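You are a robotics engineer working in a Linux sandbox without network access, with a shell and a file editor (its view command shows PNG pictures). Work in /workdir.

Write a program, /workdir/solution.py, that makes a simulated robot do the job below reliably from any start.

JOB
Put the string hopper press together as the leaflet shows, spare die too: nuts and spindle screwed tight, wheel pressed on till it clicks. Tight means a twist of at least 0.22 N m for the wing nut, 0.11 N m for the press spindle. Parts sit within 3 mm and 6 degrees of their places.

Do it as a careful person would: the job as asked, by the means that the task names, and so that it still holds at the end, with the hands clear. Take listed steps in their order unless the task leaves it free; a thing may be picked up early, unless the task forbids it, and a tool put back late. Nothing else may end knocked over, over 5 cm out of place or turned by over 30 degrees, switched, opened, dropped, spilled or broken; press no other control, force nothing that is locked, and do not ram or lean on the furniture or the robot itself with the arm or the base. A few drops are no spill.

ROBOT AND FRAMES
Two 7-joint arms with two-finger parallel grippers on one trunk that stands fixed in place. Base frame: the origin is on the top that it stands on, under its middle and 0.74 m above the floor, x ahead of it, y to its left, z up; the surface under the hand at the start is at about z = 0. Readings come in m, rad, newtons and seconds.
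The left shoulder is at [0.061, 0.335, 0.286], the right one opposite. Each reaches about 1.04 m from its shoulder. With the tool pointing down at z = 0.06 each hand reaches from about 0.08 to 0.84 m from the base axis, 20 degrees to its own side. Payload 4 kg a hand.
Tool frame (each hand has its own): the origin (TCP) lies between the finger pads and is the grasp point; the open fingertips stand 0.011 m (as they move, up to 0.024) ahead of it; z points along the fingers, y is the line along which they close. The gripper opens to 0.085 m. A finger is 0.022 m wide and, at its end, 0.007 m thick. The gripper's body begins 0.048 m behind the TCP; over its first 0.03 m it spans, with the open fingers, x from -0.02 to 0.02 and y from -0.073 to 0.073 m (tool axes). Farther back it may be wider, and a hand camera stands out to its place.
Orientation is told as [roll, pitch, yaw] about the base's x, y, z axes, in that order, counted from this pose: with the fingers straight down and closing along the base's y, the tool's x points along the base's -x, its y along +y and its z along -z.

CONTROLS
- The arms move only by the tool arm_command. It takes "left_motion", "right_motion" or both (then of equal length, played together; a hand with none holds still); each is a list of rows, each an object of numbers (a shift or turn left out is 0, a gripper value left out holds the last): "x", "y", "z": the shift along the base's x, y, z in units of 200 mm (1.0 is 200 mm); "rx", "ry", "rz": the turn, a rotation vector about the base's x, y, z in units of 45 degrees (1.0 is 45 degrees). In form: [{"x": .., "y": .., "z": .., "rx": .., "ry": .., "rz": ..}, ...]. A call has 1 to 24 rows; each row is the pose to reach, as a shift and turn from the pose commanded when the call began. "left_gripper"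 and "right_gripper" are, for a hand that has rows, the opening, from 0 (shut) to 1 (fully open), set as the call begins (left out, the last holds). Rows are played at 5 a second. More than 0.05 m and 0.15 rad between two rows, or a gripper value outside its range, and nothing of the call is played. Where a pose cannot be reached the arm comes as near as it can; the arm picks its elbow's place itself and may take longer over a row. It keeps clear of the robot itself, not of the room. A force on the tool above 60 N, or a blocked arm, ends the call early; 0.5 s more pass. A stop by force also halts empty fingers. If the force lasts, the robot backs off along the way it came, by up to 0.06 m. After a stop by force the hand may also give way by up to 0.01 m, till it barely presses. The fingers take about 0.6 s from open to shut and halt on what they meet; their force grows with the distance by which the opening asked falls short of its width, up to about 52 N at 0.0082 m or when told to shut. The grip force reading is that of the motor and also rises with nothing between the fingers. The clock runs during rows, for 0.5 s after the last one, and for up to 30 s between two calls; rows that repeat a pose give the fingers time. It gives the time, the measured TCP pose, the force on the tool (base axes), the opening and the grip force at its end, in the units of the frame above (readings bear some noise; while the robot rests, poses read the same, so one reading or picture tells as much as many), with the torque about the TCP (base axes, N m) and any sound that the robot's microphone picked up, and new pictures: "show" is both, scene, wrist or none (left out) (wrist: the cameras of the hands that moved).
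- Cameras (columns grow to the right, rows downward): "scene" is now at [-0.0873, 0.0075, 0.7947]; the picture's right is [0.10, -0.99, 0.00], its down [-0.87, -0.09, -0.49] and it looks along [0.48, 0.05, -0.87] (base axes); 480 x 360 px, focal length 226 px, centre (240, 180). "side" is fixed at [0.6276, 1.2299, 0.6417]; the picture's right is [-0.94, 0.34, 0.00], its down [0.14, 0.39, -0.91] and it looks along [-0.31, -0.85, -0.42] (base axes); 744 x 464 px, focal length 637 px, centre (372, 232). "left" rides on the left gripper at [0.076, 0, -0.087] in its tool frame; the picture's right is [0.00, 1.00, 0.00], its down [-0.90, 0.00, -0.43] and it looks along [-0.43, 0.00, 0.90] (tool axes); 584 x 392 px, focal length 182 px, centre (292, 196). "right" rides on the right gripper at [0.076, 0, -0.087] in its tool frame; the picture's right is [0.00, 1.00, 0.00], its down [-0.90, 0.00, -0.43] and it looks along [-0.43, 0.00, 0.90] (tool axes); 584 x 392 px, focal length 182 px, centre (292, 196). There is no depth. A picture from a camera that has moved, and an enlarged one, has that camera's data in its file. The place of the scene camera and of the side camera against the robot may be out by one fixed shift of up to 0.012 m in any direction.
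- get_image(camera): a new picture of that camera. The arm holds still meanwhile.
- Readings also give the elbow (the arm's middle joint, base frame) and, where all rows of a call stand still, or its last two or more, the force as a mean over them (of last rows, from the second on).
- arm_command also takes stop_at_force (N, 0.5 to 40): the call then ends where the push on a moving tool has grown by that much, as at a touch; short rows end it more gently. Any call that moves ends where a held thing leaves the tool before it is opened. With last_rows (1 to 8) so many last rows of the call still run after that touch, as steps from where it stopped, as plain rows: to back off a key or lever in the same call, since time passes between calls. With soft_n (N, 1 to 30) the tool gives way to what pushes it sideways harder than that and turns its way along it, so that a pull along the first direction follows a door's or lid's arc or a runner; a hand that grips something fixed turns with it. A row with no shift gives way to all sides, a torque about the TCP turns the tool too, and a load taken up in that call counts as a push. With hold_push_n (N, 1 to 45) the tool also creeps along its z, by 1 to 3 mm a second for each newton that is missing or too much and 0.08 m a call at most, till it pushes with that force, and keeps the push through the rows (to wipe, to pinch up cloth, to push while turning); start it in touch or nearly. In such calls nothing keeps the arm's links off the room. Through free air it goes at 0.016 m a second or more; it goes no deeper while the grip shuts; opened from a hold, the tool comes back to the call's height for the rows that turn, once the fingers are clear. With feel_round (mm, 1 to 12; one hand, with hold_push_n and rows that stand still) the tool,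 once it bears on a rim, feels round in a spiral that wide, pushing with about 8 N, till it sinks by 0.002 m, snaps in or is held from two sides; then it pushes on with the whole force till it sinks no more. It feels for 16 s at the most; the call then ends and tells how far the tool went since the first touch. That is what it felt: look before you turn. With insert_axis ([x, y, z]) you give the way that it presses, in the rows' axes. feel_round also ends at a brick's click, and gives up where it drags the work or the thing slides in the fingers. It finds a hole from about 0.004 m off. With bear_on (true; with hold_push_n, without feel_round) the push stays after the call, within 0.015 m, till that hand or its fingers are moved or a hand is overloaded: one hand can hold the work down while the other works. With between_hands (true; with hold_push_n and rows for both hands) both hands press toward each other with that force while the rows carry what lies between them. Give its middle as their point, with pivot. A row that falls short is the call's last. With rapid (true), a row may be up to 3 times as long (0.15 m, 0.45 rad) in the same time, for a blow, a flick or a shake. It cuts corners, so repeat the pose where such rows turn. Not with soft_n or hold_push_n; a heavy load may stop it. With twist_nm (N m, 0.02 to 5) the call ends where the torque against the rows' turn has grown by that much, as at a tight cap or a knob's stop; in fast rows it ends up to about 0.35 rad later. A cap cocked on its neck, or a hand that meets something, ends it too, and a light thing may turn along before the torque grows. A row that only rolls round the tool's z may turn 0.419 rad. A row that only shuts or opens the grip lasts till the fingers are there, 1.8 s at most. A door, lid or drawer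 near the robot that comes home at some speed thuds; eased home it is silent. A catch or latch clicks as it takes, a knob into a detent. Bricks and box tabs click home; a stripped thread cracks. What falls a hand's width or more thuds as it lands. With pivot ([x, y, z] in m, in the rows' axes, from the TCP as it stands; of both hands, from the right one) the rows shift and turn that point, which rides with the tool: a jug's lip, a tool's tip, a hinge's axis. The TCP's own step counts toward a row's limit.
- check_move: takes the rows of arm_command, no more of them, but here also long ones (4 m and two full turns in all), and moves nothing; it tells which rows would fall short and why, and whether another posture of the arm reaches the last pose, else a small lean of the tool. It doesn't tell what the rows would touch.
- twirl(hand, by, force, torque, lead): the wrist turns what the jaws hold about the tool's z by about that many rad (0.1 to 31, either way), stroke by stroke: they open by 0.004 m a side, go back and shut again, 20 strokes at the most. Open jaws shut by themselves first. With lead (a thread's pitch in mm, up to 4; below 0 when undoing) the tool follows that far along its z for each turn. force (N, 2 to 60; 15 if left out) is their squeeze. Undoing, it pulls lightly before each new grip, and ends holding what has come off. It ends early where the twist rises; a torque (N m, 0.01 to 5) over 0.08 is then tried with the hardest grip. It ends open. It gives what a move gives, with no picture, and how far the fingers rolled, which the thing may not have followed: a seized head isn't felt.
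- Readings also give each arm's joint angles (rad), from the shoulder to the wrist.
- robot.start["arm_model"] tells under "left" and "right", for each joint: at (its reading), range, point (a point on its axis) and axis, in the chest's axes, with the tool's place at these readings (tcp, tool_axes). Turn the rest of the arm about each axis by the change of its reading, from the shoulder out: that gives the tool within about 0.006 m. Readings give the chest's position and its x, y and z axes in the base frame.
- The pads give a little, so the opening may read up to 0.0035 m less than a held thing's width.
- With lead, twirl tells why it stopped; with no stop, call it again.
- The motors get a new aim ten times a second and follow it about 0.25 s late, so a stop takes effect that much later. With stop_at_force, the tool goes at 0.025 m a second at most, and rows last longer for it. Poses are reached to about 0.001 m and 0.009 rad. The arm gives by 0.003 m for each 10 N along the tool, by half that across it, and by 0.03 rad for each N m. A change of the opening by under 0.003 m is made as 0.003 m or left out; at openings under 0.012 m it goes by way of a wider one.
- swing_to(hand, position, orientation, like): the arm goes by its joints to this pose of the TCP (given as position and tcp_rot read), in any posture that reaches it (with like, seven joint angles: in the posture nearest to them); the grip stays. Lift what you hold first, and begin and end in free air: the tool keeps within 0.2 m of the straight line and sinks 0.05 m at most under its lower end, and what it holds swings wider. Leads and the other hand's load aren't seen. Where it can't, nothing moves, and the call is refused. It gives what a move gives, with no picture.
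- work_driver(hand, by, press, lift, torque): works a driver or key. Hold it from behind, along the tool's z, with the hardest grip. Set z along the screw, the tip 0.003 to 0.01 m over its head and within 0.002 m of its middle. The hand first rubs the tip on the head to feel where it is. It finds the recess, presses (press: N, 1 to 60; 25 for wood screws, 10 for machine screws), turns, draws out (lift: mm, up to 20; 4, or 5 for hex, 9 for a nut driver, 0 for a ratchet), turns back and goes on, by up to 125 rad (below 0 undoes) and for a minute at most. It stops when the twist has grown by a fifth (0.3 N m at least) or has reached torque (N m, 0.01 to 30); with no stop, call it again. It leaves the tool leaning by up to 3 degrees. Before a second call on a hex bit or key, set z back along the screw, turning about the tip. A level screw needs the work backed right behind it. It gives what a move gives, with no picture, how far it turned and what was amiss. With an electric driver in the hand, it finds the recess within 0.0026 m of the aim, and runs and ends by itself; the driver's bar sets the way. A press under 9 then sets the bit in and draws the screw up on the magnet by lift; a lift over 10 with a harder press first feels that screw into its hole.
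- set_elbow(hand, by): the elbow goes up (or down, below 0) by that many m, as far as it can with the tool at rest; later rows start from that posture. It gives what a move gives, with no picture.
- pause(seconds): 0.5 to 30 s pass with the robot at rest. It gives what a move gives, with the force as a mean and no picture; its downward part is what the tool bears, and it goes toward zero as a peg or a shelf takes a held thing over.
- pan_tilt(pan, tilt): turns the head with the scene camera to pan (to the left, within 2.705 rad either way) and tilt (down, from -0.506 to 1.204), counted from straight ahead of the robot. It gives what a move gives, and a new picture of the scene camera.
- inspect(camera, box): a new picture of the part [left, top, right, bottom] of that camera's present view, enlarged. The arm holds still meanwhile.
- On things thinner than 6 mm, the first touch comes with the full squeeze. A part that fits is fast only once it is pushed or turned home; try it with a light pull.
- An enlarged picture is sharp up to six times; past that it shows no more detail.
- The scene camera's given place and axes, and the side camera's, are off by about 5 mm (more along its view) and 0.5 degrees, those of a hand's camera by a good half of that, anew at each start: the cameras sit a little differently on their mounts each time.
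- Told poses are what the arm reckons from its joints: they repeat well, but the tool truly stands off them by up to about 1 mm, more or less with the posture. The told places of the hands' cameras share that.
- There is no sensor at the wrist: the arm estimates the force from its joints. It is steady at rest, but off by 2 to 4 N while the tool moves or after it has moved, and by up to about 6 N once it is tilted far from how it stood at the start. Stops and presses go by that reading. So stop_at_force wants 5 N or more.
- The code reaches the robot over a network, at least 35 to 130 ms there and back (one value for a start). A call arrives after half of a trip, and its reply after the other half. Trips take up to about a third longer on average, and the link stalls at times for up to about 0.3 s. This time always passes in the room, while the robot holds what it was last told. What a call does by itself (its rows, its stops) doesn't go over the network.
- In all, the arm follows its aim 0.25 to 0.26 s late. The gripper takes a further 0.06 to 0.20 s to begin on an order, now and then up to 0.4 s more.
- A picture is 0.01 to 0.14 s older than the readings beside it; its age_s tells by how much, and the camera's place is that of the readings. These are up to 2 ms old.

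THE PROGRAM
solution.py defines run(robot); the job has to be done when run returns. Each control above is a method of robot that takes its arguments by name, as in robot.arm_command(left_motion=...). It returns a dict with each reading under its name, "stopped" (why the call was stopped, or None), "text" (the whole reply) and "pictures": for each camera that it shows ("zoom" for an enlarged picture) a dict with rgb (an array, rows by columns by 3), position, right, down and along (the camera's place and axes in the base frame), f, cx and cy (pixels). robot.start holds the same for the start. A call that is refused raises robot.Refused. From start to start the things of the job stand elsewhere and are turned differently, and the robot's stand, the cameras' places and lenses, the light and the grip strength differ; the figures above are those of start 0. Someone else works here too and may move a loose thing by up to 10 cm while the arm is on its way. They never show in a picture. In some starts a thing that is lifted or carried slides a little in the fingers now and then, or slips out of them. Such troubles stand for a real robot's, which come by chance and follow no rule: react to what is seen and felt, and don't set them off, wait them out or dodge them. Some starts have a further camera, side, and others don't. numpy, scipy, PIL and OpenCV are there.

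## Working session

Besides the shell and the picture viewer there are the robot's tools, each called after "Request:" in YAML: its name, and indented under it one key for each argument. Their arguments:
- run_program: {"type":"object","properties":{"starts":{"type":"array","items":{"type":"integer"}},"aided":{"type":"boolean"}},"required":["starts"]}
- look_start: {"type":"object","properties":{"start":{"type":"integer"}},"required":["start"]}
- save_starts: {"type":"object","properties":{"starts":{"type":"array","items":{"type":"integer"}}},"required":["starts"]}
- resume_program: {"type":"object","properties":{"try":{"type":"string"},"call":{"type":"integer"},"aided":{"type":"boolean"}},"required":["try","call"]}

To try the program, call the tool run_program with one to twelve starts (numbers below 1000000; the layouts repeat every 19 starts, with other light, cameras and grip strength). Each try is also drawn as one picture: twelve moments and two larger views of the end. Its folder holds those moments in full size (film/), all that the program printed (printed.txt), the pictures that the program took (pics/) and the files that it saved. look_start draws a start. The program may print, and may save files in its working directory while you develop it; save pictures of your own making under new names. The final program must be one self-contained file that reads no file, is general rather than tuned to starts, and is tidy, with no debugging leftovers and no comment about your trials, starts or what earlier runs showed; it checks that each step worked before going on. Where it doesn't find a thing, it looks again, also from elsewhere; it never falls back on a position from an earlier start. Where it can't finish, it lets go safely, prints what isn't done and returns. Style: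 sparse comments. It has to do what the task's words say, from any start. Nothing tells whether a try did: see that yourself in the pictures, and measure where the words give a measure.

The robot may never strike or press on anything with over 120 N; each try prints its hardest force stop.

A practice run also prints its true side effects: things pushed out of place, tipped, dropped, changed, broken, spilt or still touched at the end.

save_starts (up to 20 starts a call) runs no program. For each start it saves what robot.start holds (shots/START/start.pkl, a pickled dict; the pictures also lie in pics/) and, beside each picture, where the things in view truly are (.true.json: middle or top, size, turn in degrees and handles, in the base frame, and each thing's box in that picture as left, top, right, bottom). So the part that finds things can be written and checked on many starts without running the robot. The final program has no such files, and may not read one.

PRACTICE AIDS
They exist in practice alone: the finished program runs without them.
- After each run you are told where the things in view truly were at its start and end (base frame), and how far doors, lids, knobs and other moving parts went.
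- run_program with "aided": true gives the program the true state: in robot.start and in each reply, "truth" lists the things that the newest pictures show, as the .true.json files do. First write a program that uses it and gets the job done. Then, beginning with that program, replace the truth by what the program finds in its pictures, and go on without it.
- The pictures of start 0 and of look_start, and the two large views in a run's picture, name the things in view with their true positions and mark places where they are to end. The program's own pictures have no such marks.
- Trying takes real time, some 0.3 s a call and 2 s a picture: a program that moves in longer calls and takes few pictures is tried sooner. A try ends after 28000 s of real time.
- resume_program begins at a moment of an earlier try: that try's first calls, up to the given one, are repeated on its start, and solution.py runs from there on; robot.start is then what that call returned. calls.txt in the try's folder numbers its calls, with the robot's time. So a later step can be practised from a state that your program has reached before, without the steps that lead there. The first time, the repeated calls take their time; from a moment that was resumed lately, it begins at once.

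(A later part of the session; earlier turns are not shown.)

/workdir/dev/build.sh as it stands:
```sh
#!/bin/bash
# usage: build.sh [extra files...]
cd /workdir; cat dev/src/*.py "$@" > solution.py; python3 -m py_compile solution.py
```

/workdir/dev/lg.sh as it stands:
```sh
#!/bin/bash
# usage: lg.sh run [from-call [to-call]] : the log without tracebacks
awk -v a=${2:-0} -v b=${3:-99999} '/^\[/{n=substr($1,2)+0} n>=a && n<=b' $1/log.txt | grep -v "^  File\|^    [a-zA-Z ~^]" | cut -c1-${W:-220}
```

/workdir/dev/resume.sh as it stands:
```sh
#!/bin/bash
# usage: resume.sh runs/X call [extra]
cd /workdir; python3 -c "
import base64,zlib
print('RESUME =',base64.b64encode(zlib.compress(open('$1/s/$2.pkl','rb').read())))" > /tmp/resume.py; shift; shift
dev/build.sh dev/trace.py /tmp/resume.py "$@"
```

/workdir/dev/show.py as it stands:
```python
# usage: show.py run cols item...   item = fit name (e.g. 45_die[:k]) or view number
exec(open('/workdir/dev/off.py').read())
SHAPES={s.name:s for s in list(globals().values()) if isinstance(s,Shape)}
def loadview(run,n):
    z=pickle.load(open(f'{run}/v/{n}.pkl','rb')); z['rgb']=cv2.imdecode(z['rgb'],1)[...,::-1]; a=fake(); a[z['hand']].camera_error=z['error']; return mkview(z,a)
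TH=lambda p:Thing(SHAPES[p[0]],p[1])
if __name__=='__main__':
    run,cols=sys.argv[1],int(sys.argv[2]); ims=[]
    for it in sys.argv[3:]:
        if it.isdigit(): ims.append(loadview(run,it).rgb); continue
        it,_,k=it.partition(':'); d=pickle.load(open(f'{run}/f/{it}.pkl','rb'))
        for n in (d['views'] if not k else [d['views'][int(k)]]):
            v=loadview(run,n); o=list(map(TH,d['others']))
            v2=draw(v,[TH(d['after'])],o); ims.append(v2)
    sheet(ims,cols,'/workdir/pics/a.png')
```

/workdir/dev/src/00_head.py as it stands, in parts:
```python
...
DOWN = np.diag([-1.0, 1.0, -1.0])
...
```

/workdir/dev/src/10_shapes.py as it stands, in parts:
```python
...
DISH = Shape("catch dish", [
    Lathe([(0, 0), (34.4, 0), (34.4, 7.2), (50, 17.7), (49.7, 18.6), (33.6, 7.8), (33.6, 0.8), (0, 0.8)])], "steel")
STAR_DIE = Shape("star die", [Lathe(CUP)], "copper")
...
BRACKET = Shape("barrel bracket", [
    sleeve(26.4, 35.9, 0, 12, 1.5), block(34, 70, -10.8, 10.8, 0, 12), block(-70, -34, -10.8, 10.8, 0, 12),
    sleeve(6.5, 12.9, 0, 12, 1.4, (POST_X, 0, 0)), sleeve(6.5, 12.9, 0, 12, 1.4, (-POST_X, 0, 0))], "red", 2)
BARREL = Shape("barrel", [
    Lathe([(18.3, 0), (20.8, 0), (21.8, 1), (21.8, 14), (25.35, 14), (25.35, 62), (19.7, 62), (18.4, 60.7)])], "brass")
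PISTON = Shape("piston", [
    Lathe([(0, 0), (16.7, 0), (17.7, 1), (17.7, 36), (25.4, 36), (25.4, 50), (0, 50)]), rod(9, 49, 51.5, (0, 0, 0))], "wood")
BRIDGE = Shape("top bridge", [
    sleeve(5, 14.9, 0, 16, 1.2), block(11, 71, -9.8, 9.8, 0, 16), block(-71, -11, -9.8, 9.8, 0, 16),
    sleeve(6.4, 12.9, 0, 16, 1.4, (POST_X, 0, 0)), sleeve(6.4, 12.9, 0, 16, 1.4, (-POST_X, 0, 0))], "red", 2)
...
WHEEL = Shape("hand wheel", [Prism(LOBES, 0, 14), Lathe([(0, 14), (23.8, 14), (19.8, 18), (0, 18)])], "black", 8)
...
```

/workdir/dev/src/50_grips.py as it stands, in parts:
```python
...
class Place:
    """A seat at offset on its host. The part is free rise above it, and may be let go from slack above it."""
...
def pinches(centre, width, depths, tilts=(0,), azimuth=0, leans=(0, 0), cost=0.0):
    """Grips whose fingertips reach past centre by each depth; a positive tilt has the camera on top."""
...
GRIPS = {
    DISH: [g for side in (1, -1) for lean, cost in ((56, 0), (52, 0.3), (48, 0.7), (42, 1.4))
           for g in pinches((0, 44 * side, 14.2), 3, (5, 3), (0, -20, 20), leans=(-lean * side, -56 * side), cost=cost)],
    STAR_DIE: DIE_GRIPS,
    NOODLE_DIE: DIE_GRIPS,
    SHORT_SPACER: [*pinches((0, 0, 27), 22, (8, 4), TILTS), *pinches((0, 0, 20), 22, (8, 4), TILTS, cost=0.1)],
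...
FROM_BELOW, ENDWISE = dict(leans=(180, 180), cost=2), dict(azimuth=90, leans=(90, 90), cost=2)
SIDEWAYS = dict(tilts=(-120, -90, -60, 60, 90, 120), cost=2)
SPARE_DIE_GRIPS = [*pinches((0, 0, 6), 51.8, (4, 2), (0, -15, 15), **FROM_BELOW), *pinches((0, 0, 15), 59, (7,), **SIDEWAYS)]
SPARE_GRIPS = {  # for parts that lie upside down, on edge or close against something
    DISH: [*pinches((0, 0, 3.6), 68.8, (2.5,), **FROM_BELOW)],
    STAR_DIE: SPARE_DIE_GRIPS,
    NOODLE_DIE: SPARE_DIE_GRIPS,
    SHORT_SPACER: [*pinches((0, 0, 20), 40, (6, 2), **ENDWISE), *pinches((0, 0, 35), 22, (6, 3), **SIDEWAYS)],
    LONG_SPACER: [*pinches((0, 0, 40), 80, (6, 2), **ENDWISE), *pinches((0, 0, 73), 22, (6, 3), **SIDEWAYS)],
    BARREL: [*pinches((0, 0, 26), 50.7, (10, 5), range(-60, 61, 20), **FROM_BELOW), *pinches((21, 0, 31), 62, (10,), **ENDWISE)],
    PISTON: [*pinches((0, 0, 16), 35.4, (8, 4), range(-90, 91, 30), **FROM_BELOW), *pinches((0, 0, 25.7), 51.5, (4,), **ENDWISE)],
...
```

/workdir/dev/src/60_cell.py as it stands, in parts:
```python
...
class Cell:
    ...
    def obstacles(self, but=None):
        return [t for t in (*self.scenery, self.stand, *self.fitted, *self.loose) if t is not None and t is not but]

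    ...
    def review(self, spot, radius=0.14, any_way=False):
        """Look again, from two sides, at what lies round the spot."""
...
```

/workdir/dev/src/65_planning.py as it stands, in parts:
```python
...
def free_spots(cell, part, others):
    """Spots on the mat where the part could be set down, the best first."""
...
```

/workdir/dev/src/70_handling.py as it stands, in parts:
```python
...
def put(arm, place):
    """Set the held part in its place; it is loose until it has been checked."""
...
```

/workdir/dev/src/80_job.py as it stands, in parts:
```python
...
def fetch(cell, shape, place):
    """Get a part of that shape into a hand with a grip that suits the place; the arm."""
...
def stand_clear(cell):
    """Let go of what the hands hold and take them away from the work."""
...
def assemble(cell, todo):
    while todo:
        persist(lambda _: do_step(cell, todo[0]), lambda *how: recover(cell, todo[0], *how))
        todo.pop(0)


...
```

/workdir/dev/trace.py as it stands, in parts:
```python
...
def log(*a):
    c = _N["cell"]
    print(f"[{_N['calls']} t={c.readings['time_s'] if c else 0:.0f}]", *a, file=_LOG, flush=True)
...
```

```bash
cd /workdir && python3 - <<'E'
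p='dev/src/50_grips.py'; s=open(p).read()
s=s.replace("SIDEWAYS = dict(tilts=(-120, -90, -60, 60, 90, 120), cost=2)","SIDEWAYS = dict(tilts=(-135, -115, -90, -65, -45, 45, 65, 90, 115, 135), cost=2)")
s=s.replace("""    BARREL: [*pinches((0, 0, 26)""","""    BRACKET: [g for x in (50, 60) for g in pinches((x, 0, 8), 21.6, (5, 3), (0, 25, -25), cost=2)],
    BRIDGE: [g for x in (28, 42, 55) for g in pinches((x, 0, 10), 19.6, (6, 3), (0, 25, -25), cost=2)],
    BARREL: [*pinches((0, 0, 26)""")
open(p,'w').write(s)
E
cat > /tmp/e1.py <<'E'
def EXPERIMENT(cell):
    for shape in (STAR_DIE, DISH, WHEEL, PISTON):
        part = next(p for p in cell.loose if p.shape is shape)
        place = Place(cell.mat, free_spots(cell, part, cell.obstacles(part))[0], attitude=DOWN)
        keep = GRIPS[shape]; GRIPS[shape] = keep + SPARE_GRIPS[shape]
        log("==== STEP flip", shape.name)
        try:
            put(fetch(cell, shape, place), place)
        finally:
            GRIPS[shape] = keep
        cell.loose.remove(part)
        cell.review(part.middle, 0.16, any_way=True)
        if shape in (STAR_DIE, DISH):
            assemble(cell, [int(shape is DISH)])
        else:
            part = next(p for p in cell.loose if p.shape is shape)
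            place = Place(cell.mat, free_spots(cell, part, cell.obstacles(part))[0])
            log("==== STEP back", shape.name)
            put(fetch(cell, shape, place), place)
    stand_clear(cell)
E
ls runs/036_start44/s | sort -n | head -3; dev/resume.sh runs/036_start44 33 /tmp/e1.py; python3 dev/fuzz.py - 20 24 54 86 92 123 135 166 | cut -c1-130
```

```text
32.pkl
59.pkl
69.pkl
20 L 16 k 4 barrel bracket 0 [ 0.483 -0.215  0.016] near -0.000 fixtures | [FAIL barrel bracket [ 0.48 -0.21  0.02] [0. 0. 1.]] cp
24 L 7 k 4 barrel bracket 0 [ 0.47  -0.233  0.016] near 0.001 fixtures | [FAIL barrel bracket [ 0.47 -0.23  0.02] [0. 0. 1.]] cpu 
54 L 5 k 3 short spacer 90 [0.174 0.227 0.021] near 0.006 fixtures | [FAIL short spacer [0.17 0.23 0.02] [-0.  1.  0.]] cpu 1
86 L 18 k 9 long spacer 90 [0.151 0.025 0.011] near 0.000 press stand | [FAIL long spacer [0.15 0.02 0.01] [ 0.4 -0.9  0. ]] cpu 0
92 L 8 k 9 long spacer 90 [0.213 0.322 0.011] near 0.001 fixtures | [FAIL long spacer [0.21 0.32 0.01] [ 0.2 -1.   0. ]] cpu 0
123 L 0 k 10 top bridge 0 [ 0.358 -0.261  0.018] near 0.003 fixtures | 3.6r* cpu 0
135 L 9 k 8 long spacer 90 [0.121 0.369 0.011] near 0.001 body | [FAIL long spacer [0.12 0.37 0.01] [ 0.1 -1.   0. ]] cpu 0
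166 L 17 k 10 top bridge 0 [ 0.392 -0.241  0.018] near 0.001 fixtures | 2.9r* cpu 0Traceback (most recent call last):
  File "<string>", line 3, in <module>
    print('RESUME =',base64.b64encode(zlib.compress(open('runs/036_start44/s/33.pkl','rb').read())))
                                                    ~~~~^^^^^^^^^^^^^^^^^^^^^^^^^^^^^^^^^^
FileNotFoundError: [Errno 2] No such file or directory: 'runs/036_start44/s/33.pkl'
```

```bash
cd /workdir && dev/resume.sh runs/036_start44 32 /tmp/e1.py; python3 -c "exec(open('solution.py').read())"; rm -f log.txt
```

```text
(no output)
```

Request:
resume_program:
  try: "036_start44"
  call: 32

```text
start 44: the program ran to its end; ended at 290 s after 137 calls; force stops 0; side effects: none; picture: runs/037_start44/film.png
truly, at the start (base frame, m): press stand middle [0.356, 0.071, 0.101], turned -90.0 degrees; steel catch dish middle [0.504, 0.516, 0.019], turned -106.0 degrees; short spacer middle [0.268, 0.336, 0.03], turned -132.0 degrees; long spacer middle [0.267, 0.249, 0.05], turned 148.0 degrees; short spacer middle [0.2, 0.135, 0.03], turned -29.0 degrees; long spacer middle [0.314, 0.402, 0.05], turned 170.0 degrees; barrel bracket middle [0.47, -0.219, 0.028], turned -90.0 degrees; brass noodle die middle [0.218, 0.453, 0.019], turned 85.0 degrees; copper star die middle [0.328, 0.52, 0.016], turned 64.0 degrees; brass barrel middle [0.511, 0.329, 0.041], turned 143.0 degrees; wooden piston middle [0.4, 0.237, 0.036], turned -76.0 degrees; top bridge middle [0.38, -0.219, 0.03], turned -90.0 degrees; wing nut middle [0.207, 0.06, 0.019], turned 110.0 degrees; wing nut middle [0.255, -0.119, 0.019], turned -56.0 degrees; press spindle middle [0.149, 0.046, 0.015], turned 94.0 degrees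; black hand wheel middle [0.234, -0.275, 0.019], turned 116.0 degrees
truly, at the end (base frame, m): press stand middle [0.356, 0.071, 0.101], turned -90.0 degrees; steel catch dish middle [0.362, -0.351, 0.054], turned 17.0 degrees; short spacer middle [0.268, 0.336, 0.03], turned -132.0 degrees; long spacer middle [0.267, 0.249, 0.05], turned 148.0 degrees; short spacer middle [0.2, 0.135, 0.03], turned -29.0 degrees; long spacer middle [0.314, 0.402, 0.05], turned 170.0 degrees; barrel bracket middle [0.47, -0.219, 0.028], turned -90.0 degrees; brass noodle die middle [0.218, 0.453, 0.019], turned 85.0 degrees; copper star die middle [0.307, 0.131, 0.037], turned 165.0 degrees; brass barrel middle [0.511, 0.329, 0.041], turned 143.0 degrees; wooden piston middle [0.4, 0.237, 0.036], turned -76.0 degrees; top bridge middle [0.38, -0.219, 0.03], turned -90.0 degrees; wing nut middle [0.207, 0.06, 0.019], turned 110.0 degrees; wing nut middle [0.255, -0.119, 0.019], turned -56.0 degrees; press spindle middle [0.149, 0.046, 0.015], turned 94.0 degrees; black hand wheel middle [0.234, -0.275, 0.019], turned 116.0 degrees
<run_path>.Astray: the catch dish slipped out of the fingers
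```

```bash
cd /workdir && dev/lg.sh runs/037_start44 | cut -c1-210 | sed 's/T \[[^]]*\]//; s/ j7 [-0-9.]*//' | head -150
```

```text
[32 t=49] ==== STEP flip star die
[32 t=49] plan star die cpu 4.4 from [327.5 520.2  16.4] to mat [427.1 411.7  10. ] left 0.82 w 59 z [0.0, 0.0, -1.0] at [ 0.   0.  27.3]
[33 t=55]     arm_c l [0 0 0 0 0 0] {'left_gripper': 0.906} -> [300.4 619.8 419.9] F [-0.1 -0.7 -0.3]  o 77.2 ff 0.0  
[34 t=58]     swing r   -> [ 353.6 -289.8  442.3] F [-1.7  1.2 -0.4]  o 85.3 ff 0.1  
[35 t=62]     swing r   -> [ 259.9 -666.4  358. ] F [-1.1  0.2 -1. ]  o 85.3 ff 0.1  
[36 t=65]     swing l   -> [325.5 545.   90.5] F [-2.  -0.2  0.4]  o 77.2 ff 0.2  
[37 t=65] sight_loose star die [37] score 0.67 n 715 d [-0.5 -0.2 -0.2] r [-0.1  1.6 -0.5] at [327.  519.9  16.2] tilt 18.8
[38 t=67]     arm_c l [  1.5 -12.6 -37.9  -0.2   1.6  -0.7] {'stop_at_force': 9} -> [326.4 532.8  52.8] F [-1.2 -0.1  1. ]  o 77.2 ff 0.0  
[39 t=67] sight_loose star die [39] score 0.64 n 842 d [ 0.1 -0.1  0. ] r [-0.1  0.  -0. ] at [327.1 519.8  16.2] tilt 19.0
[40 t=69]     arm_c l [  0.7  -7.  -19.1  -0.    0.1   0.2] {'stop_at_force': 9} -> [327.1 525.3  34. ] F [-1.2 -0.4  0.9]  o 77.2 ff 0.0  
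[41 t=70]     arm_c l [0 0 0 0 0 0] {'left_gripper': 0.0} -> [326.9 525.6  34.1] F [-0.6  0.3  0.5]  o 58.8 ff 39.8  
[42 t=71]     arm_c l [ 0.  0. 60.  0.  0.  0.]  -> [327.1 525.6  93.6] F [-0.7 -1.2 -0.1]  o 58.8 ff 39.8  
[43 t=71] sight_held star die [43] score 0.60 n 819 d [ 0.2 -0.5 -0.3] r [ 0.   0.1 -0. ] at [326.8 520.   76. ] tilt 18.9
[44 t=74]     swing l   -> [427.  410.9  97.1] F [-1.5 -0.4 -1. ]  o 58.8 ff 40.0  
[45 t=74]     arm_c l [-0.1  0.3  0.2 -0.2 -0.1  0.3]  -> [427.1 411.3  97.9] F [-0.9 -0.5  0.1]  o 58.8 ff 39.9  
[46 t=77]     arm_c l [ -0.2  -0.1 -48.6   0.3   0.   -0.3] {'stop_at_force': 9} -> [426.6 411.3  48.5] F [-0.5 -0.4 -1.6]  o 58.8 ff 39.3  
[47 t=77] sight_held star die [47] score 0.61 n 823 d [-0.6 -0.4 -0.2] r [ 0.1  0.1 -0. ] at [426.  411.7  30.2] tilt 0.3
[48 t=78]     arm_c l [ 1.   0.   0.6 -0.2 -0.1  0. ]  -> [427.4 411.4  48.7] F [ 0.  -0.8 -1.3]  o 58.8 ff 38.8  
[49 t=79]     arm_c l [ -0.   -0.  -12.6   0.    0.    0. ] {'stop_at_force': 10} -> [427.1 411.3  37.5] F [-0.9 -0.6  0. ]  o 58.8 ff 39.4  
[50 t=80]     arm_c l [0 0 0 0 0 0] {'left_gripper': 0.821} -> [427.6 411.2  37.3] F [-2.1 -1.2  0.1]  o 70.0 ff 0.0  
[51 t=82]     arm_c l [-0.2  0.1 60.   0.   0.   0. ] {'stop_at_force': 12} -> [427.2 411.3  97.1] F [-0.8 -2.   0.3]  o 70.0 ff 0.1  
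[51 t=82] plan star die cpu 2.0 from [427.1 411.7  18.8] to mat [427.1 411.7  10. ] right 1.93 w 59 z [-0.5, 0.0, -0.87] at [ 6.2  0.  25.7]
[52 t=86]     arm_c r [0 0 0 0 0 0] {'right_gripper': 0.906} -> [ 260.1 -666.2  358.1] F [-1.   0.2 -1. ]  o 77.2 ff 0.1  
[53 t=89]     swing l   -> [259.3 666.4 358.5] F [ 0.1 -0.9 -0.9]  o 70.0 ff 0.0  
[54 t=93]     swing r   -> [ 555.6 -154.4  547.7] F [-1.  -0.7  1.1]  o 77.2 ff 0.0  
[55 t=96]     swing r   -> [398.8 388.2  87.7] F [-2.5 -2.6  1.7]  o 77.2 ff 0.1  
[56 t=96] sight_loose star die [56] score 0.60 n 665 d [ 1.6  0.7 -0.2] r [-0.  0. -0.] at [428.7 412.4  18.7] tilt 0.0
[57 t=99]     arm_c r [ 17.4  13.8 -34.9  -0.1   0.1   0.3] {'stop_at_force': 9} -> [416.7 401.2  52.5] F [-0.6 -1.6  1.1]  o 77.2 ff 0.0  
[58 t=99] sight_loose star die [58] score 0.65 n 665 d [-0.1  0.1  0.3] r [ 0. -0.  0.] at [428.5 412.4  18.9] tilt 0.0
[59 t=100]     arm_c r [  7.1   7.3 -16.7   0.1   0.1  -0.2] {'stop_at_force': 9} -> [423.4 409.2  36.3] F [-1.1 -1.7  1.3]  o 77.2 ff 0.0  
[60 t=101]     arm_c r [ 0.4 -0.7 -0.5  0.2 -0.4 -0.2]  -> [424.6 408.2  35.9] F [-1.8 -2.9  3.5]  o 77.2 ff 0.1  
[61 t=103]     arm_c r [0 0 0 0 0 0] {'right_gripper': 0.0} -> [424.2 408.7  36.3] F [-0.8  0.   2.9]  o 58.8 ff 39.4  
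[62 t=105]     arm_c r [ 0.  0. 60.  0.  0.  0.]  -> [424.2 409.1  95.3] F [-0.9 -2.   0.4]  o 58.8 ff 40.2  
[63 t=105] sight_held star die [63] score 0.62 n 640 d [ 0.  -0.2 -0.1] r [-0.1  0.1 -0.1] at [428.3 413.   78. ] tilt 0.1
[63 t=105] HANDOVER from right w 52 at [ 481.7 -320.1  230.6] z [[0.34, 0.92, -0.17], [0.11, -0.99, -0.07]]
[64 t=108]     swing r   -> [492.4 249.9 438.7] F [-1.4 -2.2 -1.5]  o 58.8 ff 39.4  
[65 t=110]     swing r   -> [532.  -52.3 585.8] F [-1.6 -1.2 -0.6]  o 58.8 ff 39.3  
[65 t=110] !!!! SETBACK swing_to was refused: it found no way there; nothing moved
[66 t=110] REFUSED swing_to swing_to was refused: it found no way there; nothing moved
[67 t=112]     swing r   -> [ 543.8 -284.6  460.1] F [-0.9 -1.4 -0.5]  o 58.8 ff 39.5  
[68 t=114]     swing r   -> [ 481.8 -319.7  230.6] F [-0.9 -2.8 -0.2]  o 58.8 ff 39.4  
[69 t=114] sight_held star die [69] score 0.50 n 639 d [-0.8 -0.3  0.6] r [ 0.2 -0.   0.1] at [ 484.7 -301.   229.9] tilt 93.9
[70 t=115]     arm_c l [0 0 0 0 0 0] {'left_gripper': 0.774} -> [259.7 666.2 358.2] F [ 0.  -0.9 -0.9]  o 66.0 ff 0.0  
[71 t=118]     swing l   -> [516.9 385.8 310.5] F [-1.3 -0.7  0.8]  o 66.0 ff 0.1  
[72 t=121]     swing l   -> [429.2   2.4 306.7] F [-0.1 -0.1  1.1]  o 66.0 ff 0.2  
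[73 t=125]     swing l   -> [ 465.7 -133.1  241.3] F [-2.   2.7  2. ]  o 66.0 ff 0.0  
[74 t=127]     arm_c l [  13.6 -118.6   -8.    -0.1    0.    -0. ]  -> [ 479.2 -252.1  234. ] F [-1.1  1.   2.8]  o 66.0 ff 0.1  
[75 t=129]     arm_c l [  3.3 -29.4  -2.7   0.2   0.1   0.2] {'stop_at_force': 9} -> [ 482.7 -280.6  231. ] F [-1.2  2.8  2. ]  o 66.0 ff 0.1  
[76 t=129]     arm_c l [-0.2 -0.9  0.3 -0.1 -0.1  0.2]  -> [ 482.9 -281.7  231.2] F [-1.2  1.7  2.2]  o 66.0 ff 0.0  
[77 t=131]     arm_c l [0 0 0 0 0 0] {'left_gripper': 0.0} -> [ 482.6 -281.5  231.5] F [-2.3  2.5  2. ]  o 52.0 ff 40.0  
[78 t=132]     arm_c r [0 0 0 0 0 0] {'right_gripper': 0.821} -> [ 482.  -319.8  230.5] F [-1.4 -2.4  3. ]  o 70.0 ff 0.0  
[79 t=134]     arm_c r [ -51.8 -138.4   25.6    0.     0.     0. ]  -> [ 429.5 -459.2  256.5] F [-1.2 -1.8 -0.4]  o 70.0 ff 0.0  
[80 t=134] sight_held star die [80] score 0.55 n 490 d [-1.7  0.2  3.4] r [ 1.9 -0.8  0. ] at [ 484.1 -304.5  227.8] tilt 95.6
[81 t=139]     swing r   -> [ 262.1 -665.7  357.6] F [-0.2  0.5 -0.6]  o 70.0 ff 0.0  
[82 t=142]     swing l   -> [498.8 -43.5 203. ] F [-0.1 -0.3  2.6]  o 52.0 ff 39.9  
[83 t=144]     swing l   -> [426.1 353.6 167.4] F [ 0.9 -1.2  1.3]  o 52.0 ff 39.2  
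[84 t=146]     swing l   -> [427.7 413.6 101.3] F [-0.1 -1.4  0.9]  o 52.0 ff 39.8  
[85 t=146]     arm_c l [ 0.1 -0.2  0.6 -0.2 -0.2 -0. ]  -> [427.9 413.5 102.2] F [ 0.2 -1.5  0.2]  o 52.0 ff 39.9  
[86 t=149]     arm_c l [ -0.1  -0.1 -48.3   0.2   0.5   0.1] {'stop_at_force': 9} -> [427.5 413.   53.3] F [-1.2 -0.5  1.2]  o 52.0 ff 39.9  
[87 t=149] sight_held star die [87] score 0.62 n 485 d [ 0.1 -0.7  0.3] r [-1.7 -0.8  0. ] at [426.3 412.   29.9] tilt 178.3
[88 t=150]     arm_c l [ 0.9 -1.   0.9  1.7  0.2  0.1]  -> [429.3 412.1  55.4] F [-1.2 -1.8  0.3]  o 52.0 ff 40.4  
[89 t=151]     arm_c l [-0.9 -0.1 -1.2  0.2  0.   0.1]  -> [427.8 411.7  53.5] F [-0.8 -1.8  0.9]  o 52.0 ff 39.3  
[90 t=152]     arm_c l [ -0.   -0.  -12.3   0.    0.    0. ] {'stop_at_force': 10} -> [427.9 411.6  40.7] F [ 0.2 -0.6  1.6]  o 52.0 ff 39.6  
[91 t=153]     arm_c l [0 0 0 0 0 0] {'left_gripper': 0.741} -> [428. 412.  42.] F [-0.9 -0.3  1.1]  o 63.3 ff 0.1  
[92 t=156]     arm_c l [-1.2 -1.  60.   0.   0.   0. ] {'stop_at_force': 12} -> [426.2 410.9 101.5] F [ 0.1 -0.9  0.1]  o 63.3 ff 0.1  
[93 t=157]     arm_c l [0 0 0 0 0 0] {'left_gripper': 1.0} -> [426.3 410.9 101.5] F [ 0.1 -1.   0.1]  o 85.3 ff 0.1  
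[94 t=159]     swing l   -> [382.6 336.5 296.2] F [-0.7 -1.4  0.2]  o 85.3 ff 0.1  
[96 t=161]     swing l   -> [383.  436.6 296. ] F [-0.2 -0.9  1.3]  o 85.3 ff 0.1  
[97 t=161] update catch dish [95, 97] score 0.72 n 448 d [-1.5 -0.1 -0.7] r [-0.1  0.6 -0.2] at [502.3 515.9  16.9] tilt 15.4
[97 t=161] update barrel [95, 97] score 0.68 n 364 d [-1.2  0.4  0.3] r [-0.  0. -0.] at [509.8 329.6  41. ] tilt 0.0
[97 t=161] update long spacer [95, 97] score 0.58 n 214 d [-0.8 -0.2 -0. ] r [ 0. -0. -0.] at [313.2 401.6  49.9] tilt 0.0
[97 t=161] find_parts ['star die'] [95, 97] cpu 1 
  found      star die 0.72 [425.6 412.1  19.7] tilt 173
[97 t=161] ==== STEP 0 star die
[97 t=161] plan star die cpu 1.5 from [425.6 412.1  19.7] to press stand [306.7 131.8  28. ] left 2.49 w 52 z [0.0, 0.0, 1.0] at [  0.   -0.  -10.8]
[98 t=164]     arm_c l [0 0 0 0 0 0] {'left_gripper': 0.821} -> [383.  436.2 296. ] F [-0.2 -1.   1.2]  o 70.0 ff 0.1  
[99 t=167]     swing l   -> [416.7 414.8  98.7] F [-0.9 -0.4  1. ]  o 70.0 ff 0.0  
[100 t=167] sight_loose star die [100] score 0.62 n 484 d [ 1.4 -0.2 -2. ] r [ 2.5  6.5 -0. ] at [427.  411.8  17.7] tilt 180.0
[101 t=169]     arm_c l [ 10.3  -3.  -41.3   2.4   6.6  -0.1] {'stop_at_force': 9} -> [426.8 412.7  56.8] F [-1.2 -0.4  1.6]  o 70.0 ff 0.0  
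[102 t=169] sight_loose star die [102] score 0.58 n 560 d [-0.1  0.2 -0.6] r [-0.  0.  0.] at [426.9 412.   17.1] tilt 180.0
[103 t=171]     arm_c l [  0.1  -0.7 -20.    0.1  -0.2  -0.1] {'stop_at_force': 9} -> [427.  411.7  37.6] F [ 0.1 -1.1  0.9]  o 70.0 ff 0.0  
[104 t=172]     arm_c l [-0.1  0.3 -0.8  0.1 -0.2 -0. ]  -> [426.9 411.9  36.5] F [-1.5 -0.3  0.8]  o 70.0 ff 0.0  
[105 t=172]     arm_c l [-0.   0.1  0.3  0.   0.4  0.4]  -> [426.6 412.4  36.7] F [-0.8 -0.8  0.4]  o 70.0 ff 0.0  
[106 t=174]     arm_c l [0 0 0 0 0 0] {'left_gripper': 0.0} -> [426.6 412.3  36.7] F [-0.1 -0.1  0.7]  o 51.6 ff 39.6  
[107 t=175]     arm_c l [ 0.  0. 60.  0.  0.  0.]  -> [426.5 411.7  96.9] F [-0.9 -0.7 -1.1]  o 51.6 ff 39.8  
[108 t=175] sight_held star die [108] score 0.63 n 492 d [-0.3 -0.5  0.1] r [-0.  -1.2 -0. ] at [426.6 411.9  77.2] tilt 178.9
[108 t=175] HANDOVER from left w 59 at [ 501.3 -137.2  356.9] z [[-0.12, -0.99, -0.04], [0.11, 0.99, 0.04]]
[109 t=178]     swing l   -> [402.2 325.4 165. ] F [ 0.6 -0.4 -0.8]  o 51.6 ff 39.7  
[110 t=181]     swing l   -> [463.5 -36.5 341.8] F [-0.8  2.  -0.1]  o 51.6 ff 39.9  
[111 t=184]     swing l   -> [ 501.1 -137.5  356. ] F [-0.7  1.6  0.2]  o 51.6 ff 39.6  
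[112 t=184] sight_held star die [112] score 0.55 n 488 d [ 0.6 -0.1 -0.1] r [0.3 0.3 0. ] at [ 498.  -156.9  355.7] tilt 92.0
[113 t=185]     arm_c r [0 0 0 0 0 0] {'right_gripper': 0.859} -> [ 262.4 -665.8  357.5] F [-0.1  0.4 -0.6]  o 72.8 ff 0.0  
[114 t=188]     swing r   -> [ 347.4 -436.7  314.1] F [-2.3 -3.1  2.1]  o 72.8 ff 0.0  
[115 t=192]     swing r   -> [ 479.9 -323.9  349.6] F [-4.5 -3.2  1.2]  o 72.8 ff 0.0  
[116 t=193]     arm_c r [ 12.7 118.8   4.4  -0.1  -0.2  -0.1]  -> [ 492.6 -204.5  354. ] F [-1.1 -3.6  0.5]  o 72.8 ff 0.1  
[117 t=195]     arm_c r [ 3.4 29.2  1.  -0.1 -0.  -0.1] {'stop_at_force': 9} -> [ 495.1 -175.7  354.8] F [-0.4 -1.2  2.5]  o 72.8 ff 0.1  
[118 t=196]     arm_c r [ 0.9  0.4  0.2 -0.1 -0.1 -0.1]  -> [ 496.9 -175.8  355.5] F [-1.9 -2.4  0.3]  o 72.8 ff 0.0  
[119 t=196]     arm_c r [-0.9  0.5 -0.5  0.3  0.3  0.3]  -> [ 495.6 -174.8  355.3] F [-1.6 -1.2 -0.6]  o 72.8 ff 0.1  
[120 t=198]     arm_c r [0 0 0 0 0 0] {'right_gripper': 0.0} -> [ 495.7 -174.8  354.9] F [-1.6 -2.9  0.7]  o 58.4 ff 38.9  
[121 t=199]     arm_c l [0 0 0 0 0 0] {'left_gripper': 0.736} -> [ 501.  -137.4  356.7] F [-0.6  1.6  2.2]  o 63.3 ff 0.0  
[122 t=201]     arm_c l [ 18.  148.8   5.2   0.    0.    0. ]  -> [519.1  12.3 361.8] F [-1.6  2.4  1.7]  o 63.3 ff 0.1  
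[123 t=201] sight_held star die [123] score 0.55 n 794 d [-0.6  0.   3.4] r [ 0.6 -0.6  0. ] at [ 498.4 -153.6  356.5] tilt 92.5
[124 t=203]     swing l   -> [510.5  17.9 407.1] F [-1.4  2.8  1.6]  o 63.3 ff 0.1  
[125 t=207]     swing l   -> [660.7 315.5 471.5] F [-0.1  1.5  2.4]  o 63.3 ff 0.0  
[126 t=211]     swing l   -> [366.3 489.  362.4] F [ 0.3 -0.5  2.6]  o 63.3 ff 0.1  
[127 t=213]     swing l   -> [259.8 666.6 358.1] F [-2.  -1.9  0.3]  o 63.3 ff 0.1  
[128 t=216]     swing r   -> [289.  -22.9 247.6] F [-0.5 -0.2 -0.1]  o 58.4 ff 39.8  
[129 t=219]     swing r   -> [243.5  69.2 260. ] F [-0.6 -1.9  1.3]  o 58.4 ff 39.4  
[130 t=219] sight_stand press stand [130] score 0.64 n 969 d [-0.3 -0.4 -0.3] r [0. 0. 0.] at [356.1  71.1 103.7] tilt 0.0
[131 t=220]     arm_c r [ 63.1  62.7 -14.7   0.    0.2   0.1]  -> [306.3 132.  244.9] F [-0.3 -1.4 -1.2]  o 58.4 ff 39.4  
[132 t=228]     arm_c r [   0.3   -0.1 -168.8   -0.1   -0.2   -0.2] {'stop_at_force': 9} -> [306.9 131.5  77.1] F [-1.9 -0.6  1. ]  o 58.4 ff 40.1  
[133 t=228] sight_held star die [133] score 0.52 n 797 d [ 0.5 -0.  -1. ] r [0.1 0.1 0. ] at [306.7 131.4  56.6] tilt 0.2
[134 t=228] sight_stand press stand [134, 133] score 0.46 n 1016 d [ 0.   0.1 -1. ] r [ 0.   0.  -0.1] at [356.1  71.2 103. ] tilt 0.0
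[135 t=230]     arm_c r [-0.3  0.2 -2.7 -0.1 -0.2 -0.3]  -> [306.4 131.5  74.6] F [-1.  -1.2  0.8]  o 58.4 ff 39.7  
[136 t=231]     arm_c r [ -0.  -0. -19.   0.   0.   0.] {'stop_at_force': 10} -> [306.9 131.5  57.2] F [-1.3 -0.2  2.6]  o 58.4 ff 40.0  
[137 t=232]     arm_c r [0 0 0 0 0 0] {'right_gripper': 0.816} -> [306.7 131.7  56.2] F [-1.8 -0.6  0. ]  o 70.0 ff 0.0  
[138 t=236]     arm_c r [-0.6  0.1 60.   0.   0.   0. ] {'stop_at_force': 12} -> [305.9 131.7 114.9] F [-1.4  0.4  0.6]  o 70.0 ff 0.1  
[139 t=236] upright star die score 0.49 n 694 d [0.2 0.1 0.6] foot 18.6 yaw 70 tilt 0.2
[139 t=236] ==== STEP flip catch dish
[139 t=236] plan catch dish cpu 2.5 from [502.3 515.9  16.9] to mat [447.2 451.6  10. ] right 1.52 w 3 z [0.0, -0.83, -0.56] at [ 0. 60. 25.]
[140 t=239]     arm_c r [0 0 0 0 0 0] {'right_gripper': 0.247} -> [305.9 131.8 115. ] F [-1.4  0.5  0.6]  o 20.8 ff 0.1  
[141 t=241]     swing r   -> [289.4 168.7 157.3] F [-2.6 -1.1  1. ]  o 20.8 ff 0.0  
[142 t=244]     swing r   -> [474.  427.3  92.7] F [-2.  -2.8 -0.2]  o 20.8 ff 0.1  
[143 t=244] sight_loose catch dish [143] score 0.47 n 765 d [ 1.9 -0.2  1.1] r [-0.7  1.1 -0.3] at [504.2 515.7  18. ] tilt 16.1
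[144 t=246]     arm_c r [ 10.6  24.8 -28.1  -0.8   0.9  -0.2] {'stop_at_force': 9} -> [483.7 451.8  63.6] F [-2.3 -0.7  0.9]  o 20.8 ff 0.0  
[145 t=246] sight_loose catch dish [145] score 0.48 n 690 d [0.  0.4 0.3] r [-0.  0. -0.] at [504.2 516.1  18.3] tilt 16.1
[146 t=247]     arm_c r [  5.1  13.  -14.    0.2   0.4  -0.4] {'stop_at_force': 9} -> [488.8 464.8  51.1] F [-1.1 -3.1  0.4]  o 20.8 ff 0.1  
[147 t=248]     arm_c r [ 0.  -0.  -1.5 -0.3 -0.2  0.1]  -> [488.7 464.9  48.4] F [-1.3 -3.6 -1.8]  o 20.8 ff 0.0  
[148 t=249]     arm_c r [ 0.1 -0.1  1.2  0.3 -0.1  0.2]  -> [489.2 464.5  49.5] F [ 0.4 -1.7 -1.9]  o 20.8 ff 0.0  
[149 t=250]     arm_c r [0 0 0 0 0 0] {'right_gripper': 0.0} -> [490.  464.5  49.8] F [ 0.4 -0.1 -0.2]  o 4.4 ff 36.4  
[150 t=251]     arm_c r [ 0.  0. 60.  0.  0.  0.]  -> [488.8 463.5 109. ] F [-2.1 -2.9  0.3]  o 4.4 ff 36.8  
[151 t=251] sight_held catch dish [151] score 0.51 n 684 d [-0.4 -0.9  1.3] r [ 1.8 -1.7  0.6] at [503.  516.6  76.9] tilt 14.2
[151 t=251] HANDOVER from right w 69 at [ 453.  -325.1  190.2] z [[0.55, 0.8, -0.25], [0.03, -0.89, -0.45]]
[152 t=256]     swing r   -> [484.2 419.6 211.6] F [-0.2 -0.7 -0.6]  o 4.4 ff 36.3  
[153 t=259]     swing r   -> [483.6 191.3 235.8] F [ 0.1 -1.3 -0.4]  o 4.4 ff 37.3  
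[154 t=261]     swing r   -> [472.  -94.5 167. ] F [-0.8  0.6 -0.6]  o 4.4 ff 37.0  
[155 t=263]     swing r   -> [ 462.6 -288.2  233.3] F [-1.2  0.2  1.7]  o 4.4 ff 36.9  
[156 t=264]     swing r   -> [ 452.9 -325.8  189.5] F [-0.7 -1.6  0.6]  o 4.4 ff 36.9  
[157 t=264] sight_held catch dish [157] score 0.43 n 665 d [-0.5  0.7  1.8] r [ 0.2 -0.4  0.1] at [ 497.2 -288.   160.5] tilt 117.0
[157 t=264] sight_held catch dish [157] score 0.43 n 622 d [-0.1  1.6  0.1] r [ 0.9  0.1 -0.1] at [ 495.6 -288.8  161.3] tilt 116.2
[158 t=265]     arm_c l [0 0 0 0 0 0] {'left_gripper': 0.974} -> [260.  666.4 358.1] F [-1.9 -1.8  0.1]  o 83.2 ff 0.0  
[159 t=269]     swing l   -> [488.  200.3 330.3] F [-1.8  2.   1.8]  o 83.2 ff 0.1  
[160 t=272]     swing l   -> [ 493.6 -136.6  237.8] F [-0.9  1.7  0.6]  o 83.2 ff 0.1  
[161 t=274]     arm_c l [   2.6 -106.8  -54.6   -0.1    0.2    0.2]  -> [ 496.4 -243.3  182.9] F [-1.6  1.6  1.9]  o 83.2 ff 0.0  
[162 t=275]     arm_c l [  0.4 -26.8 -13.3  -0.1  -0.2   0. ] {'stop_at_force': 9} -> [ 496.6 -270.2  170.1] F [-1.3  1.6  0.3]  o 83.2 ff 0.1  
[163 t=277]     arm_c l [0 0 0 0 0 0] {'left_gripper': 0.0} -> [ 496.1 -270.   169.5] F [-1.8  3.1  2.6]  o 67.7 ff 39.5  
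[164 t=278]     arm_c r [0 0 0 0 0 0] {'right_gripper': 0.181} -> [ 452.9 -324.9  189.9] F [-0.8 -2.4  1.9]  o 15.9 ff 0.0  
[165 t=280]     arm_c r [ -82.1 -119.5   38.3    0.     0.     0. ]  -> [ 370.8 -445.3  228.6] F [-0.9  1.   1.7]  o 15.9 ff 0.1  
[166 t=280] sight_held catch dish [166] score 0.47 n 678 d [-3.2 -0.6  3.8] r [-0.1 -2.4 -0. ] at [ 494.8 -292.5  160. ] tilt 115.3
[166 t=280] sight_held catch dish [166] score 0.47 n 683 d [-3.2 -0.8  3.8] r [-0.5 -2.4 -0.2] at [ 494.7 -292.5  159.9] tilt 115.0
```

```bash
cd /workdir && dev/lg.sh runs/037_start44 167 | cut -c1-210 | sed 's/T \[[^]]*\]//; s/ j7 [-0-9.]*//' | head -20; python3 dev/show.py runs/037_start44 2 157_dish 166_dish 80_die 123_die
```

```text
[167 t=283]     swing r   -> [ 228.3 -441.6  259.5] F [-2.3 -1.4 -2. ]  o 15.9 ff 0.1  
[168 t=287]     swing r   -> [ 261.1 -666.4  358.5] F [ 0.3 -1.1 -1.5]  o 15.9 ff 0.1  
[169 t=290]     swing l   -> [ 492.8 -255.4  166.3] F [-1.8  0.6  0.8]  o 15.9 ff 0.0 STOP stopped (left hand): the held thing left the tool; the commanded pose is now the measured o
[169 t=290] !!!! SETBACK the catch dish slipped out of the fingers
[169 t=290] Traceback (most recent call last):
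<run_path>.Astray: the catch dish slipped out of the fingers

[169 t=290] END
```

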